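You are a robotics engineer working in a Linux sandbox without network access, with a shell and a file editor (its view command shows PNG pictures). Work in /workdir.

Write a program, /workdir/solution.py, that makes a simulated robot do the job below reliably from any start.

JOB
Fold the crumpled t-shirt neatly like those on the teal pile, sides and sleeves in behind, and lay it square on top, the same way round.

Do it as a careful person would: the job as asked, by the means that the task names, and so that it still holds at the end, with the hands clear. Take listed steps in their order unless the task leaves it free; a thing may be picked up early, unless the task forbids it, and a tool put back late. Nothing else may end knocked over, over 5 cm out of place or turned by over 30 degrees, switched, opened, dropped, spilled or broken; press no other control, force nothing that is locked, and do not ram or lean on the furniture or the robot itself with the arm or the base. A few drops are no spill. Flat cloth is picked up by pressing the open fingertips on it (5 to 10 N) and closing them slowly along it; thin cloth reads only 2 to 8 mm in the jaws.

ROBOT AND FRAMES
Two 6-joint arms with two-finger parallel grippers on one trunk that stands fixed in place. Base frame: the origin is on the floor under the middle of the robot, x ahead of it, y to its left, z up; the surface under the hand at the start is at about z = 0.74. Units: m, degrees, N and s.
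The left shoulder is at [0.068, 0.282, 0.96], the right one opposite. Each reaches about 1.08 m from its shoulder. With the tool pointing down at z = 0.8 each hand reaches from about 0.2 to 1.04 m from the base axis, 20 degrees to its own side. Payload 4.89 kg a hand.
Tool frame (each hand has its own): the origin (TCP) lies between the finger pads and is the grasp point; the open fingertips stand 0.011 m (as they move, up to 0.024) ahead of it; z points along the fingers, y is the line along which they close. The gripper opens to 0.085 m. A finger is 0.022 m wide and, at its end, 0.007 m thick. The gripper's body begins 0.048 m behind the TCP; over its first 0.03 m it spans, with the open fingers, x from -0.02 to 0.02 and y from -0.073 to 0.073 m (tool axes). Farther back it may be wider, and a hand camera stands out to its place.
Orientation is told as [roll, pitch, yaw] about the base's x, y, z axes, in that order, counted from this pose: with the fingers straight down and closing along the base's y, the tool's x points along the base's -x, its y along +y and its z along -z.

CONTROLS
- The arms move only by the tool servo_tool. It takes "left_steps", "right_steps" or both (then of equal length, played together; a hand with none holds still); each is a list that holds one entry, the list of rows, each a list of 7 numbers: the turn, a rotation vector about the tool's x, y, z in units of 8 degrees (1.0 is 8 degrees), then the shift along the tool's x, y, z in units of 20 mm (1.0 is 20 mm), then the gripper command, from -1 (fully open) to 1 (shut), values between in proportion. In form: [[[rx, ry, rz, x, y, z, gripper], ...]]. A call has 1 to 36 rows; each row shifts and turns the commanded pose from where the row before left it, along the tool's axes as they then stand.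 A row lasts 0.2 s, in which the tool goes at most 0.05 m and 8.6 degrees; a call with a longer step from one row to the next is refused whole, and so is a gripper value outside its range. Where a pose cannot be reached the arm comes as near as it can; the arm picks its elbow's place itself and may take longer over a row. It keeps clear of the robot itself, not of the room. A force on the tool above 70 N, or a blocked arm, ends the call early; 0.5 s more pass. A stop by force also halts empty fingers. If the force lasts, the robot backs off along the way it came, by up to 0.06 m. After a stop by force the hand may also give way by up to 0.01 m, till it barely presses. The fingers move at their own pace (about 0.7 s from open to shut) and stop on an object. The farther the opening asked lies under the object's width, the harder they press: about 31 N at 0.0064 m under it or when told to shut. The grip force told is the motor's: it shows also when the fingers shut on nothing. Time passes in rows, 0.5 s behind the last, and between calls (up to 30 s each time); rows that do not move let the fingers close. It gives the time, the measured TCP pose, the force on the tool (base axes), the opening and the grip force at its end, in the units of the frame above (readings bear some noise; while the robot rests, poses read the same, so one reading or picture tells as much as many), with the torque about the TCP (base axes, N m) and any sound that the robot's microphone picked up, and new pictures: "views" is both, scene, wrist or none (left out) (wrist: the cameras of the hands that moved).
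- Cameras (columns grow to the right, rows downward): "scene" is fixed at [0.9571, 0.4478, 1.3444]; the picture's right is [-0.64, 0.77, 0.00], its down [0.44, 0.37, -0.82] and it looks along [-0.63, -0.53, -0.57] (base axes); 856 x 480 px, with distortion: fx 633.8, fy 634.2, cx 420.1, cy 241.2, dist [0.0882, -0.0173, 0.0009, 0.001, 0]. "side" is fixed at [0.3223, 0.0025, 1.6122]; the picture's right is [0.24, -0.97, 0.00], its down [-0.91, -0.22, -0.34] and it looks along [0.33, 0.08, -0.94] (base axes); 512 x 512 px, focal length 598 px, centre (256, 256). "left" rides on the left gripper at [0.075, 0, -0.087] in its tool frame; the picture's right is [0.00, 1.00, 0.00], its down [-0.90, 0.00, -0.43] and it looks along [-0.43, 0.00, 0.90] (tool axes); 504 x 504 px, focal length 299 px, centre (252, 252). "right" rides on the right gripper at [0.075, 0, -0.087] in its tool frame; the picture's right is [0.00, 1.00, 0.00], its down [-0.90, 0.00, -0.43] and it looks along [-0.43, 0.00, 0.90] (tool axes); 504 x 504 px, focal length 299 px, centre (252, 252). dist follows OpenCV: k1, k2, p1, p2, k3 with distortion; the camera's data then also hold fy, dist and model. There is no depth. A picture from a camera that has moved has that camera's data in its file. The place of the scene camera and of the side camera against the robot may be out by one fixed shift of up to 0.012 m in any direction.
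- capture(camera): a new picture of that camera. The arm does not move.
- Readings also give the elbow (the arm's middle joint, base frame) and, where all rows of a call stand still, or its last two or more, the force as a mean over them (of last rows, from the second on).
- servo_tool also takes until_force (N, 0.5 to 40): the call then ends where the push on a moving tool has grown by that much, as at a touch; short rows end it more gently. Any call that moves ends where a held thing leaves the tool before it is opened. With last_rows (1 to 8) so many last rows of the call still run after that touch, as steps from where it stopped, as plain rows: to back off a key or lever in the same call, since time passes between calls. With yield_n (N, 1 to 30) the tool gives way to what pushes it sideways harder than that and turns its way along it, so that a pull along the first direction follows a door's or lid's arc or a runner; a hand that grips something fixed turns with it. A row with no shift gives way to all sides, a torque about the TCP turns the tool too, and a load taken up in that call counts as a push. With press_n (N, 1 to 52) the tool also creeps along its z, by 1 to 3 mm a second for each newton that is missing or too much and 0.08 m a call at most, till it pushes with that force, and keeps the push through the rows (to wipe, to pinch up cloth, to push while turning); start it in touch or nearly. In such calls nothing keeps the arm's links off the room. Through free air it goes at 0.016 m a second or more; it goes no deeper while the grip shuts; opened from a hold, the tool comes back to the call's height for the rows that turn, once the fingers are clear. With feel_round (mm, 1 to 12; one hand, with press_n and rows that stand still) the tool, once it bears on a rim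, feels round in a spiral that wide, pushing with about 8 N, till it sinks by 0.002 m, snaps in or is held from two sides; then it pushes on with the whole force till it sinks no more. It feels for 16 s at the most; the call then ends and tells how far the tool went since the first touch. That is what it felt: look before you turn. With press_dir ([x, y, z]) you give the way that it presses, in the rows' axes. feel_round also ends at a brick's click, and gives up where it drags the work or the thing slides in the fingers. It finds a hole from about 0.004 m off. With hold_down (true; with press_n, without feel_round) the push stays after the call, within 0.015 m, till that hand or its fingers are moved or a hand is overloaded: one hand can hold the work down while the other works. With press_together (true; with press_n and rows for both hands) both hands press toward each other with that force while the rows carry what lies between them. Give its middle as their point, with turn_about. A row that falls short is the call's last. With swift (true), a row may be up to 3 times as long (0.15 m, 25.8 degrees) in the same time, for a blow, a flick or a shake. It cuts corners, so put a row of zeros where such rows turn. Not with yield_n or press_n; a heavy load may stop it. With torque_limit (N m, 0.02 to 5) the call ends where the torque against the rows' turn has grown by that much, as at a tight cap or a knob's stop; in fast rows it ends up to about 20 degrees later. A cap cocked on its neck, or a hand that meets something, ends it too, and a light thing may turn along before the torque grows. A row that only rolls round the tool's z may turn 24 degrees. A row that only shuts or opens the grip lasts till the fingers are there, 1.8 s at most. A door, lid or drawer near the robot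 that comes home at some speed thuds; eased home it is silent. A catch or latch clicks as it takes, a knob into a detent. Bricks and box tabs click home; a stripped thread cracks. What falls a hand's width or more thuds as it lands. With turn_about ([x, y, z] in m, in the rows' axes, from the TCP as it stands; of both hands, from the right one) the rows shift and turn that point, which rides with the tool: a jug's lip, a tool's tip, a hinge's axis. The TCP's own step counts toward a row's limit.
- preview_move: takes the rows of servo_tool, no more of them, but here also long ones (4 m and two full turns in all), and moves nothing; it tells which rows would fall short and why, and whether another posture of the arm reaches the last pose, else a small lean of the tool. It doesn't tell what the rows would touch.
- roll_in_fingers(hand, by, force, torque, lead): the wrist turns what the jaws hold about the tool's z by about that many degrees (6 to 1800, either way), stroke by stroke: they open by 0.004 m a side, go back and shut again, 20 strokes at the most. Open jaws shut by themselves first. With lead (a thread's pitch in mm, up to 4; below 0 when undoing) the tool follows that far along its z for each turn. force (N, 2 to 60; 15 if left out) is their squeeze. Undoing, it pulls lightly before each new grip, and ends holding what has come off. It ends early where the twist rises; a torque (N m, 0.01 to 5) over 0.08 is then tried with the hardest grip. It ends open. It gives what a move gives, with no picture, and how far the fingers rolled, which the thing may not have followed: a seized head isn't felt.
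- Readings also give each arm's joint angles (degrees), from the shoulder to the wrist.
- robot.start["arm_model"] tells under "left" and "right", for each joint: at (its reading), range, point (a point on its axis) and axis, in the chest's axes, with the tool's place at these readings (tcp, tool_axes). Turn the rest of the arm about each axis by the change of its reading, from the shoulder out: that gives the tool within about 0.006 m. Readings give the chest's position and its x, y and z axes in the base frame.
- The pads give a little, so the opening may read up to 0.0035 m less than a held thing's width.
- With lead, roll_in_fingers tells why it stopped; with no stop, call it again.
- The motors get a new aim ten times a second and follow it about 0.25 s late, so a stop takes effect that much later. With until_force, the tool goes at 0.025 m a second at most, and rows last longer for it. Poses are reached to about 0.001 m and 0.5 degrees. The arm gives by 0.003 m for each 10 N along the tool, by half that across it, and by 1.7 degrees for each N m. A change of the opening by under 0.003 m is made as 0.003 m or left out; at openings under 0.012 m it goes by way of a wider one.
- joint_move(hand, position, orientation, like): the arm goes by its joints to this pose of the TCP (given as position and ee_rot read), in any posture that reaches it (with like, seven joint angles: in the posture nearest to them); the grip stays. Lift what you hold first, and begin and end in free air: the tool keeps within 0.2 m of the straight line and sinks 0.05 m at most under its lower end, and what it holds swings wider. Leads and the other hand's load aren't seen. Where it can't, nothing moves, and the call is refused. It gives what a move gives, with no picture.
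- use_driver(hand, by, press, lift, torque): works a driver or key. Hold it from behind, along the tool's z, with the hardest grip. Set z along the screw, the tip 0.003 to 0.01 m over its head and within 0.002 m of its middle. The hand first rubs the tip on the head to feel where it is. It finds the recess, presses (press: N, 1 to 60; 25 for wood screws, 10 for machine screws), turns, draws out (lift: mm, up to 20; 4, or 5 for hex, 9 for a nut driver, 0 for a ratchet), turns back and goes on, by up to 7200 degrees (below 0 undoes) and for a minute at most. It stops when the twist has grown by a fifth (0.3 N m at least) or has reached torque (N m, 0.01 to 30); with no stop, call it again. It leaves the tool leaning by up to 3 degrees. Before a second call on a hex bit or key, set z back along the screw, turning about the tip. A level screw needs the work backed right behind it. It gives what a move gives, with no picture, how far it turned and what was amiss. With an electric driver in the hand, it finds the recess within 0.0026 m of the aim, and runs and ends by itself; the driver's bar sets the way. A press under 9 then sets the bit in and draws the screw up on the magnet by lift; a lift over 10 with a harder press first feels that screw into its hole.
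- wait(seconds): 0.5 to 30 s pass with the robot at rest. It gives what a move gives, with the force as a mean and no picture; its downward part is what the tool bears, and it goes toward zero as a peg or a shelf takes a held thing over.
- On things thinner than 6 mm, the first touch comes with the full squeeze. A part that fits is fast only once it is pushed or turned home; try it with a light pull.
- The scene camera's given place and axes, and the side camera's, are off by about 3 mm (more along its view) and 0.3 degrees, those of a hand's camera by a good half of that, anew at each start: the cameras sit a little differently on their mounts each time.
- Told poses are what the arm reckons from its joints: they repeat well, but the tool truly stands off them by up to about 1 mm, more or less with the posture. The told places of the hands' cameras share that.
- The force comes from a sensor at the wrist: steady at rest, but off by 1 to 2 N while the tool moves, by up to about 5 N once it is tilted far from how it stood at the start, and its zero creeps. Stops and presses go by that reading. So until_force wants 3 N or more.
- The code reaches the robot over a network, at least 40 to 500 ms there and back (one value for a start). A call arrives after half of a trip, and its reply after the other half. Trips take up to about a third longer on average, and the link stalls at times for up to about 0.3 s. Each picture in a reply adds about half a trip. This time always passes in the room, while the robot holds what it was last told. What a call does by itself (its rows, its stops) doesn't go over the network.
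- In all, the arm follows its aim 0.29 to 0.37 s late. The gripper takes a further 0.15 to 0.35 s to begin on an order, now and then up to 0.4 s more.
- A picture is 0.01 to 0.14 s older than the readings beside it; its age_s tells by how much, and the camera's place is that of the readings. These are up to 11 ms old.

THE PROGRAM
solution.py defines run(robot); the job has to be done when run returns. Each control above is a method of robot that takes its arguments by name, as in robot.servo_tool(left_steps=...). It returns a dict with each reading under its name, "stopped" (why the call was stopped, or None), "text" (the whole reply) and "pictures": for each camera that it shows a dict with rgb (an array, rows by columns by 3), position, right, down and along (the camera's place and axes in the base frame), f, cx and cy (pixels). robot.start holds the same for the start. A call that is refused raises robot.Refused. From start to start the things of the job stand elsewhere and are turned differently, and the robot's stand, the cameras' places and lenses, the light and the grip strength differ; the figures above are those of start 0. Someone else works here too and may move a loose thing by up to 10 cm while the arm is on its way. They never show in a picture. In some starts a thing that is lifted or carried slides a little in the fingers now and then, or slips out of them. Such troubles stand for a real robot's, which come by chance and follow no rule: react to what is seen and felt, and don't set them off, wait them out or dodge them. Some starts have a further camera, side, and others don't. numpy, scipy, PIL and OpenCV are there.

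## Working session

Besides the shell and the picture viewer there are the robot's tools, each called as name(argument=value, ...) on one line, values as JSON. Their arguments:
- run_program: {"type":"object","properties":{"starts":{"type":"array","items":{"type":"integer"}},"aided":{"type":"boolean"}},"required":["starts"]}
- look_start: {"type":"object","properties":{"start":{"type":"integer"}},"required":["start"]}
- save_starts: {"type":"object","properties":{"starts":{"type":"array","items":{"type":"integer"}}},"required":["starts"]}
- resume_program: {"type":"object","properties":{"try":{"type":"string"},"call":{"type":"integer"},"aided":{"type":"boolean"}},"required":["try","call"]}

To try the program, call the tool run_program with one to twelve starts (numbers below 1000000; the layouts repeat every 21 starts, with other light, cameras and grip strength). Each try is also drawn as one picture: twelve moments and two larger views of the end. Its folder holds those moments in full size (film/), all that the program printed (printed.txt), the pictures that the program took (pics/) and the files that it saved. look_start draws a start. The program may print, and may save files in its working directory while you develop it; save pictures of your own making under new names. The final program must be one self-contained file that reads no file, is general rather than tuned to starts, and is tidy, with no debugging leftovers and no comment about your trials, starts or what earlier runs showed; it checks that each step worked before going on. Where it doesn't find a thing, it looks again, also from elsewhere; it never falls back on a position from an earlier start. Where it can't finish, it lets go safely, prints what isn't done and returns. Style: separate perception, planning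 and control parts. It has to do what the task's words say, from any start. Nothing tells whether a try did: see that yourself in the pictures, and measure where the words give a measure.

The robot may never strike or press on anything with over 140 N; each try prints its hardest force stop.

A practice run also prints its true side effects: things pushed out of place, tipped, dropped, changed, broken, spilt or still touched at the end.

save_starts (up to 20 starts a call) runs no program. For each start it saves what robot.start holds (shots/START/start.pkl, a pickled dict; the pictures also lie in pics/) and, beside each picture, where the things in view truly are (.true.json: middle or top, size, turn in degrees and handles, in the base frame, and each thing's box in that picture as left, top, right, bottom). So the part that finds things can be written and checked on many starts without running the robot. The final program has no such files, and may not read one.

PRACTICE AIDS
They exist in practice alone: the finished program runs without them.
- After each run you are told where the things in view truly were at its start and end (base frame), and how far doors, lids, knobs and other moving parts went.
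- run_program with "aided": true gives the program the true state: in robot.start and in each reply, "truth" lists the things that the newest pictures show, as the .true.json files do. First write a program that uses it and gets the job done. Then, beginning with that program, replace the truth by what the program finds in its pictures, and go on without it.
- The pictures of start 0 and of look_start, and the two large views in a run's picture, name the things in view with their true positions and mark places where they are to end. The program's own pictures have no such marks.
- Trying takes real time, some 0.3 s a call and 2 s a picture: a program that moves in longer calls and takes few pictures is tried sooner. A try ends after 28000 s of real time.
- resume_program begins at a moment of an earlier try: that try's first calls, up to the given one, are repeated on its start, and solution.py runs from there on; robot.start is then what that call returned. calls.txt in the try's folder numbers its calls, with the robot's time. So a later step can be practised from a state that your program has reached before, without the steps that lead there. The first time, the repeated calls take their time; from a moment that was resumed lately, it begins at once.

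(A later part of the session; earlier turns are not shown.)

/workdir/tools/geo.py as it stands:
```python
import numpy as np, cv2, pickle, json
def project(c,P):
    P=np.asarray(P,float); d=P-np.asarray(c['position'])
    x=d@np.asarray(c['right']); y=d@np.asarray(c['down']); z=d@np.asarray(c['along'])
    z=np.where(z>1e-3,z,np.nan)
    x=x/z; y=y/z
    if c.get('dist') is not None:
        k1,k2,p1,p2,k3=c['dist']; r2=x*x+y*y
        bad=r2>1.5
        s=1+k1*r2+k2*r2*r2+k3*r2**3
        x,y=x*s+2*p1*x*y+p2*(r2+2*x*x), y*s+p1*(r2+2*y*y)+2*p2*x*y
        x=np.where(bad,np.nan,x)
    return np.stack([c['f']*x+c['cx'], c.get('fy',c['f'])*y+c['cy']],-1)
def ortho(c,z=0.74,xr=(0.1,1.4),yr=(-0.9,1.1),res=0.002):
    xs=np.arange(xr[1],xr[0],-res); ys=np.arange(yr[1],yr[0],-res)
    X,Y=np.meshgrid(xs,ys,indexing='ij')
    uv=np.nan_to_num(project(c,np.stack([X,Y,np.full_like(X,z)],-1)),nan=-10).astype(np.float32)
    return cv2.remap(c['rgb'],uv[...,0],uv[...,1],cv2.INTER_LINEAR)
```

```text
..................................................................................................................................................................................................................................................................................................................................................................................................................................................................................................................................................................................................................................................................................................................................................................................................................................................................................................................................................................................................................................................................................................................................................................................................................................................................................................................................................................................................................................................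..........................................................................................................

start 31: the program ran to its end; ended at 197 s after 48 calls; force stops 0; side effects: none; picture: runs/031_start31/film.png
truly, at the start (base frame, m): teal t-shirt middle [0.692, 0.181, 0.766], its own corners (two of the hem, then the upper outer ends) [[0.641, 0.15, 0.746], [0.66, 0.2, 0.742], [0.706, 0.149, 0.741], [0.669, 0.325, 0.747]], the middle of its top edge [0.726, 0.225, 0.742], 20% lying open; folded teal t-shirt middle [0.688, -0.086, 0.771], turned -84.0 degrees; folded teal t-shirt middle [0.7, -0.077, 0.75], turned -87.0 degrees
truly, at the end (base frame, m): teal t-shirt middle [0.68, -0.083, 0.796], its own corners (two of the hem, then the upper outer ends) [[0.793, -0.033, 0.792], [0.781, -0.159, 0.798], [0.724, -0.062, 0.787], [0.715, -0.123, 0.8]], the middle of its top edge [0.794, -0.058, 0.79], 27% lying open; folded teal t-shirt middle [0.688, -0.086, 0.771], turned -84.0 degrees; folded teal t-shirt middle [0.7, -0.077, 0.75], turned -87.0 degrees
80.2 
[43] work/stack/grasp/pinch/press t=179.8 real=2142 l [0.704, 0.292, 0.768] [0, 0, -65] F6 g8.0 | r [0.757, 0.181, 0.768] [0, -8, 116] F7 g6.8 
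[44] work/stack t=185.8 real=2275 l [0.81, -0.008, 1.059] [5, -4, -84] F1 g8.0 | r [0.824, -0.137, 1.06] [0, -8, 96] F1 g6.1 
HOVER ([0.689, -0.085], 6.0)
HOVER None
[46] work/stack t=190.6 real=2383 l [0.579, -0.032, 0.821] [40, 0, -85] F2 g8.0 | r [0.59, -0.161, 0.82] [-40, -6, 100] F1 g6.1 
[47] work/stack/release t=193.2 real=2407 l [0.549, -0.035, 0.89] [40, 0, -85] F1 g22.0 | r [0.56, -0.164, 0.89] [-40, -6, 101] F1 g22.0 
[48] work/stack/inspect t=197.1 real=2411 l [0.48, 0.36, 1.125] [0, 0, 0] F0 g84.7 | r [0.723, -0.085, 1.174] [0, 5, 0] F1 g85.1 
INSPECT True pile ([0.689, -0.085], 5.5) print ([0.005, 0.008], np.float64(0.0)) extent [-0.125 -0.111] [0.121 0.108] None
WIDTHS [(0.104, -0.09, 0.194), (0.105, -0.097, 0.202), (0.106, -0.101, 0.208), (0.107, -0.11, 0.217), (0.108, -0.108, 0.216)]
The t-shirt lies folded on the pile.
............................................................................................................................................................................................................................................................................................................................................................................................................................................................................................................................................................................................................................................................................................................................................................................................................................................................................................................................................................................................................................................................................................................................................................................................................................................................................................................................................................................................................................................................................................................................................................

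start 25: the program ran to its end; ended at 227 s after 54 calls; force stops 0; side effects: none; picture: runs/031_start25/film.png
truly, at the start (base frame, m): teal t-shirt middle [0.853, 0.307, 0.767], its own corners (two of the hem, then the upper outer ends) [[0.796, 0.289, 0.746], [0.827, 0.333, 0.742], [0.859, 0.272, 0.741], [0.866, 0.452, 0.747]], the middle of its top edge [0.897, 0.341, 0.742], 20% lying open; folded teal t-shirt middle [0.816, 0.041, 0.771], turned -63.0 degrees; folded teal t-shirt middle [0.823, 0.05, 0.75], turned -66.0 degrees
truly, at the end (base frame, m): teal t-shirt middle [0.809, 0.043, 0.795], its own corners (two of the hem, then the upper outer ends) [[0.887, 0.155, 0.787], [0.906, 0.042, 0.806], [0.849, 0.087, 0.787], [0.863, 0.023, 0.797]], the middle of its top edge [0.91, 0.103, 0.786], 28% lying open; folded teal t-shirt middle [0.816, 0.041, 0.771], turned -63.0 degrees; folded teal t-shirt middle [0.823, 0.05, 0.75], turned -66.0 degrees
 F1 g80.4 
[49] work/stack/grasp/pinch/press t=209.8 real=2363 l [0.662, 0.313, 0.768] [0, 0, -65] F5 g7.6 | r [0.713, 0.203, 0.768] [0, 0, 115] F7 g8.0 
[50] work/stack t=215.0 real=2437 l [0.898, 0.158, 1.059] [8, -9, -64] F1 g7.6 | r [0.948, 0.037, 1.051] [-36, 0, 116] F2 g7.2 
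HOVER ([0.818, 0.044], 27.0)
HOVER None
[52] work/stack t=219.9 real=2483 l [0.694, 0.052, 0.818] [40, 0, -63] F2 g7.2 | r [0.75, -0.063, 0.819] [-40, 0, 117] F2 g7.2 
[53] work/stack/release t=222.5 real=2500 l [0.668, 0.038, 0.888] [40, 0, -63] F3 g22.4 | r [0.724, -0.076, 0.889] [-40, 0, 117] F2 g22.0 
[54] work/stack/inspect t=226.9 real=2503 l [0.48, 0.36, 1.126] [0, 0, 0] F1 g85.2 | r [0.701, 0.042, 1.174] [0, -9, 0] F1 g85.2 
INSPECT True pile ([0.816, 0.042], 26.5) print ([0.013, 0.0], np.float64(3.0)) extent [-0.121 -0.101] [0.121 0.117] None
WIDTHS [(0.1, -0.091, 0.191), (0.101, -0.096, 0.198), (0.107, -0.097, 0.204), (0.116, -0.1, 0.216), (0.116, -0.1, 0.216)]
The t-shirt lies folded on the pile.
............................................................................................................................................................................................................................................................................................................................................................................................................................................................................................................................................................................................................................................................................................................................................................................................................................................................................................................................................................................................................................................................................................................................................................................................................................................................................................................................................................................................................................................................................................................................................................

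start 40: the program ran to its end; ended at 319 s after 72 calls; force stops 0; side effects: none; picture: runs/031_start40/film.png
truly, at the start (base frame, m): teal t-shirt middle [0.643, 0.009, 0.766], its own corners (two of the hem, then the upper outer ends) [[0.584, -0.001, 0.746], [0.62, 0.039, 0.742], [0.645, -0.026, 0.741], [0.673, 0.152, 0.747]], the middle of its top edge [0.69, 0.038, 0.742], 20% lying open; folded teal t-shirt middle [0.595, -0.364, 0.771], turned -81.0 degrees; folded teal t-shirt middle [0.606, -0.352, 0.75], turned -84.0 degrees
truly, at the end (base frame, m): teal t-shirt middle [0.591, -0.361, 0.795], its own corners (two of the hem, then the upper outer ends) [[0.692, -0.283, 0.788], [0.707, -0.411, 0.799], [0.636, -0.328, 0.786], [0.646, -0.396, 0.796]], the middle of its top edge [0.71, -0.329, 0.788], 28% lying open; folded teal t-shirt middle [0.595, -0.364, 0.771], turned -81.0 degrees; folded teal t-shirt middle [0.606, -0.352, 0.75], turned -84.0 degrees
22] F0 g80.3 
[67] work/stack/grasp/pinch/press t=297.7 real=2837 l [0.625, 0.11, 0.77] [0, 0, -58] F7 g8.3 | r [0.69, 0.009, 0.77] [0, 0, 122] F6 g6.4 
[68] work/stack t=304.7 real=2894 l [0.71, -0.273, 1.055] [14, -20, -84] F2 g7.7 | r [0.737, -0.406, 1.056] [0, 0, 99] F1 g6.4 
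HOVER ([0.6, -0.363], 9.0)
HOVER None
[70] work/stack t=310.7 real=2937 l [0.488, -0.317, 0.823] [30, 0, -81] F2 g7.7 | r [0.509, -0.44, 0.822] [-30, 0, 99] F1 g6.4 
[71] work/stack/release t=313.8 real=2962 l [0.458, -0.321, 0.893] [30, 0, -81] F3 g21.6 | r [0.477, -0.445, 0.89] [-36, 1, 98] F2 g22.4 
[72] work/stack/inspect t=318.4 real=2967 l [0.481, 0.36, 1.125] [0, 0, 0] F2 g85.1 | r [0.673, -0.363, 1.176] [0, 10, 0] F1 g85.1 
INSPECT True pile ([0.6, -0.363], 9.0) print ([0.005, 0.005], np.float64(2.0)) extent [-0.125 -0.1  ] [0.125 0.114] None
WIDTHS [(0.094, -0.097, 0.191), (0.1, -0.097, 0.197), (0.107, -0.097, 0.203), (0.113, -0.1, 0.213), (0.114, -0.099, 0.213)]
The t-shirt lies folded on the pile.
............................................................................................................................................................................................................................................................................................................................................................................................................................................................................................................................................................................................................................................................................................................................................................................................................................................................................................................................................................................................................................................................................................................................................................................................................................................................................................................................................................................................................................................................................................................................................................

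start 27: the program ran to its end; ended at 218 s after 54 calls; force stops 0; side effects: none; picture: runs/031_start27/film.png
truly, at the start (base frame, m): teal t-shirt middle [0.778, 0.442, 0.766], its own corners (two of the hem, then the upper outer ends) [[0.726, 0.412, 0.746], [0.746, 0.462, 0.742], [0.792, 0.41, 0.741], [0.758, 0.586, 0.747]], the middle of its top edge [0.813, 0.485, 0.742], 20% lying open; folded teal t-shirt middle [0.799, 0.083, 0.771], turned -72.0 degrees; folded teal t-shirt middle [0.808, 0.096, 0.75], turned -75.0 degrees
truly, at the end (base frame, m): teal t-shirt middle [0.802, 0.084, 0.794], its own corners (two of the hem, then the upper outer ends) [[0.892, 0.145, 0.791], [0.926, 0.069, 0.786], [0.832, 0.109, 0.793], [0.871, 0.072, 0.806]], the middle of its top edge [0.91, 0.126, 0.782], 28% lying open; folded teal t-shirt middle [0.799, 0.083, 0.771], turned -72.0 degrees; folded teal t-shirt middle [0.808, 0.096, 0.75], turned -75.0 degrees
g80.6 
[49] work/stack/grasp/pinch/press t=200.5 real=2269 l [0.597, 0.34, 0.768] [0, 0, -55] F6 g8.4 | r [0.665, 0.243, 0.768] [0, 0, 125] F7 g6.8 
[50] work/stack t=206.2 real=2390 l [0.902, 0.184, 1.057] [10, -7, -73] F1 g8.4 | r [0.933, 0.056, 1.052] [-35, -6, 110] F2 g6.5 
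HOVER ([0.804, 0.086], 18.0)
HOVER None
[52] work/stack t=211.3 real=2447 l [0.681, 0.112, 0.821] [40, 0, -73] F1 g8.0 | r [0.72, -0.01, 0.821] [-40, 0, 108] F2 g6.5 
[53] work/stack/release t=214.0 real=2469 l [0.652, 0.104, 0.89] [40, 0, -73] F2 g22.0 | r [0.691, -0.019, 0.89] [-40, 0, 108] F1 g22.4 
[54] work/stack/inspect t=218.3 real=2473 l [0.479, 0.359, 1.126] [0, 0, 0] F1 g84.7 | r [0.71, 0.049, 1.175] [2, -7, 0] F1 g85.1 
INSPECT True pile ([0.802, 0.082], 17.5) print ([0.021, -0.0], np.float64(1.0)) extent [-0.122 -0.109] [0.12  0.112] None
WIDTHS [(0.097, -0.096, 0.194), (0.098, -0.101, 0.199), (0.102, -0.106, 0.208), (0.111, -0.109, 0.22), (0.112, -0.108, 0.22)]
The t-shirt lies folded on the pile.
............................................................................................................................................................................................................................................................................................................................................................................................................................................................................................................................................................................................................................................................................................................................................................................................................................................................................................................................................................................................................................................................................................................................................................................................................................................................................................................................................................................................................................................................................................................................................................

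start 23: the program ran to its end; ended at 208 s after 48 calls; force stops 0; side effects: none; picture: runs/031_start23/film.png
truly, at the start (base frame, m): teal t-shirt middle [0.518, 0.02, 0.766], its own corners (two of the hem, then the upper outer ends) [[0.463, -0.004, 0.746], [0.489, 0.044, 0.742], [0.528, -0.013, 0.741], [0.515, 0.166, 0.747]], the middle of its top edge [0.557, 0.059, 0.742], 21% lying open; folded teal t-shirt middle [0.505, -0.364, 0.771], turned -70.0 degrees; folded teal t-shirt middle [0.514, -0.353, 0.75], turned -72.0 degrees
truly, at the end (base frame, m): teal t-shirt middle [0.499, -0.372, 0.795], its own corners (two of the hem, then the upper outer ends) [[0.576, -0.271, 0.789], [0.621, -0.39, 0.784], [0.532, -0.328, 0.794], [0.54, -0.402, 0.796]], the middle of its top edge [0.609, -0.324, 0.783], 28% lying open; folded teal t-shirt middle [0.505, -0.364, 0.771], turned -70.0 degrees; folded teal t-shirt middle [0.514, -0.353, 0.75], turned -72.0 degrees

[43] work/stack/grasp/pinch/press t=189.2 real=2005 l [0.628, 0.115, 0.769] [0, 0, -60] F5 g7.6 | r [0.687, 0.011, 0.768] [0, 0, 120] F6 g7.1 
[44] work/stack t=195.9 real=2137 l [0.603, -0.254, 1.06] [4, -12, -70] F2 g7.6 | r [0.647, -0.378, 1.056] [0, 0, 110] F2 g6.9 
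HOVER ([0.506, -0.359], 20.5)
HOVER None
[46] work/stack t=200.8 real=2255 l [0.4, -0.335, 0.826] [0, 0, -70] F1 g7.6 | r [0.44, -0.454, 0.827] [-6, 3, 110] F1 g6.9 
[47] work/stack/release t=203.3 real=2306 l [0.372, -0.345, 0.896] [0, 0, -70] F0 g22.3 | r [0.409, -0.463, 0.897] [-11, 5, 109] F1 g22.1 
[48] work/stack/inspect t=207.8 real=2314 l [0.483, 0.358, 1.128] [0, 0, 0] F1 g85.1 | r [0.58, -0.363, 1.175] [0, 10, 0] F1 g85.1 
INSPECT True pile ([0.506, -0.363], 20.0) print ([0.012, -0.007], np.float64(-1.0)) extent [-0.126 -0.111] [0.118 0.102] None
WIDTHS [(0.098, -0.103, 0.202), (0.097, -0.106, 0.203), (0.101, -0.106, 0.207), (0.102, -0.11, 0.211), (0.099, -0.108, 0.207)]
The t-shirt lies folded on the pile.
............................................................................................................................................................................................................................................................................................................................................................................................................................................................................................................................................................................................................................................................................................................................................................................................................................................................................................................................................................................................................................................................................................................................................................................................................................................................................................................................................................................................................................................................................................................................................................
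```

```bash
cd /workdir; python tools/ends.py 031_start21 031_start24 031_start33 031_start37 031_start39 031_start38 031_start31 031_start25 031_start40 031_start27 031_start23; grep -v '^\[' runs/031_start22/printed.txt | cut -c1-200 | head -70; grep -v '^\[' runs/031_start40/printed.txt | cut -c1-200 | head -30
```

```text
ROOM 0.536 1.296 0.878
SHIRT area 0.034 whole True mark None hem None corners [[0.736, 0.274], [0.79, 0.414]] pile ([0.719, -0.076], -2.0)
STEP shake_out 
ROOM 0.536 1.296 0.878
SHIRT area 0.12 whole True mark None hem ([0.595, 0.301], -8.0) corners [[0.572, 0.138], [0.612, 0.458]] pile ([0.719, -0.076], -2.0)
STEP spread 
SHIRT area 0.137 whole True mark ([0.844, 0.31], 2.5) hem None corners [[0.552, 0.16], [0.526, 0.428]] pile ([0.719, -0.076], -2.0)
  OUTLINE collar 0.120 length 0.309 spread True | left print 0.195 hem 0.143 min 0.146 out 0.006 tucked False | right print 0.183 hem 0.138 min 0.146 out 0.011 tucked False
STEP tuck_right 
PLAN ([0.606, 0.154], 25.0)
SHIRT area 0.125 whole True mark ([0.926, 0.294], 24.0) hem None corners [[0.64, 0.066], [0.574, 0.318]] pile ([0.719, -0.076], -2.0)
  OUTLINE collar 0.117 length 0.353 spread True | left print 0.227 hem 0.134 min 0.147 out 0.028 tucked False | right print 0.091 hem 0.097 min 0.090 out 0.002 tucked True
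STEP tuck_left 
SHIRT area 0.082 whole True mark ([0.932, 0.31], 25.5) hem None corners [[0.648, 0.074], [0.574, 0.238]] pile ([0.719, -0.076], -2.0)
  OUTLINE collar 0.110 length 0.359 spread True | left print 0.090 hem 0.092 min 0.084 out 0.010 tucked True | right print 0.080 hem 0.096 min 0.080 out 0.002 tucked True
STEP draw_nearer draw 0.09
SHIRT area 0.078 whole True mark ([0.84, 0.266], 25.5) hem None corners [[0.56, 0.034], [0.536, 0.212]] pile ([0.719, -0.076], -2.0)
  OUTLINE collar 0.116 length 0.349 spread True | left print 0.090 hem 0.085 min 0.084 out 0.006 tucked True | right print 0.082 hem 0.090 min 0.082 out 0.002 tucked True
STEP stack 
A step did not work: a pinch missed the tucked side.
SHIRT area 0.077 whole True mark ([0.83, 0.258], 29.0) hem None corners [[0.58, 0.026], [0.538, 0.218]] pile ([0.719, -0.076], -2.0)
  OUTLINE collar 0.115 length 0.331 spread True | left print 0.093 hem 0.111 min 0.092 out 0.007 tucked True | right print 0.081 hem 0.074 min 0.071 out 0.009 tucked True
STEP stack 
A step did not work: a pinch missed the tucked side.
SHIRT area 0.075 whole True mark ([0.822, 0.252], 26.0) hem None corners [[0.584, 0.032], [0.536, 0.218]] pile ([0.719, -0.076], -2.0)
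  OUTLINE collar 0.115 length 0.316 spread True | left print 0.092 hem 0.102 min 0.089 out 0.008 tucked True | right print 0.082 hem 0.087 min 0.078 out 0.006 tucked True
STEP stack 
A step did not work: a pinch missed the tucked side.
SHIRT area 0.074 whole True mark ([0.82, 0.25], 25.5) hem None corners [[0.584, 0.038], [0.534, 0.22]] pile ([0.719, -0.076], -2.0)
  OUTLINE collar 0.115 length 0.306 spread True | left print 0.091 hem 0.102 min 0.088 out 0.011 tucked True | right print 0.081 hem 0.090 min 0.077 out 0.006 tucked True
STEP shake_out 
ROOM 0.536 1.296 0.878
SHIRT area 0.063 whole True mark None hem None corners [[0.664, 0.164], [0.636, 0.302]] pile ([0.719, -0.076], -2.0)
STEP shake_out 
ROOM 0.536 1.296 0.878
SHIRT area 0.054 whole True mark None hem None corners [[0.634, 0.204], [0.686, 0.282]] pile ([0.719, -0.076], -2.0)
STEP shake_out 
ROOM 0.536 1.296 0.878
SHIRT area 0.087 whole True mark None hem ([0.71, 0.34], -6.8) corners [[0.688, 0.156], [0.728, 0.52]] pile ([0.719, -0.076], -2.0)
STEP spread 
SHIRT area 0.151 whole True mark ([0.764, 0.394], 69.5) hem None corners [[0.546, 0.096], [0.538, 0.488]] pile ([0.719, -0.076], -2.0)
  OUTLINE collar 0.120 length 0.329 spread False | left print 0.226 hem 0.097 min 0.125 out 0.022 tucked False | right print 0.228 hem 0.142 min 0.153 out 0.031 tucked False
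STEP shake_out 
Not done: the t-shirt does not lie folded on the pile.
........................................................................................................................................................................................................
ROOM 0.374 1.144 0.628
SHIRT area 0.033 whole True mark None hem None corners [[0.54, -0.042], [0.58, 0.1]] pile ([0.6, -0.363], 9.0)
STEP shake_out 
ROOM 0.374 1.144 0.628
SHIRT area 0.121 whole True mark None hem ([0.43, 0.084], -2.2) corners [[0.424, -0.074], [0.436, 0.242]] pile ([0.6, -0.363], 9.0)
STEP spread 
SHIRT area 0.161 whole True mark ([0.744, 0.078], -2.0) hem ([0.393, 0.079], -1.8) corners [[0.388, -0.08], [0.398, 0.238]] pile ([0.6, -0.363], 9.0)
  OUTLINE collar 0.122 length 0.356 spread True | left print 0.191 hem 0.141 min 0.152 out 0.014 tucked False | right print 0.199 hem 0.163 min 0.172 out 0.022 tucked False
STEP tuck_right 
PLAN ([0.454, -0.07], 30.0)
SHIRT area 0.129 whole True mark ([0.768, 0.116], 31.0) hem None corners [[0.5, -0.154], [0.382, 0.082]] pile ([0.6, -0.365], 9.0)
  OUTLINE collar 0.118 length 0.361 spread True | left print 0.213 hem 0.152 min 0.169 out 0.023 tucked False | right print 0.092 hem 0.093 min 0.091 out 0.001 tucked True
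STEP tuck_left 
SHIRT area 0.088 whole True mark ([0.764, 0.13], 31.5) hem None corners [[0.498, -0.142], [0.41, 0.024]] pile ([0.6, -0.363], 9.0)
  OUTLINE collar 0.116 length 0.364 spread True | left print 0.094 hem 0.095 min 0.091 out 0.005 tucked True | right print 0.088 hem 0.101 min 0.086 out 0.001 tucked True
STEP stack 
HOVER ([0.6, -0.363], 9.0)
HOVER None
INSPECT True pile ([0.6, -0.363], 9.0) print ([0.005, 0.005], np.float64(2.0)) extent [-0.125 -0.1  ] [0.125 0.114] None
WIDTHS [(0.094, -0.097, 0.191), (0.1, -0.097, 0.197), (0.107, -0.097, 0.203), (0.113, -0.1, 0.213), (0.114, -0.099, 0.213)]
The t-shirt lies folded on the pile.
........................................................................................................................................................................................................
```

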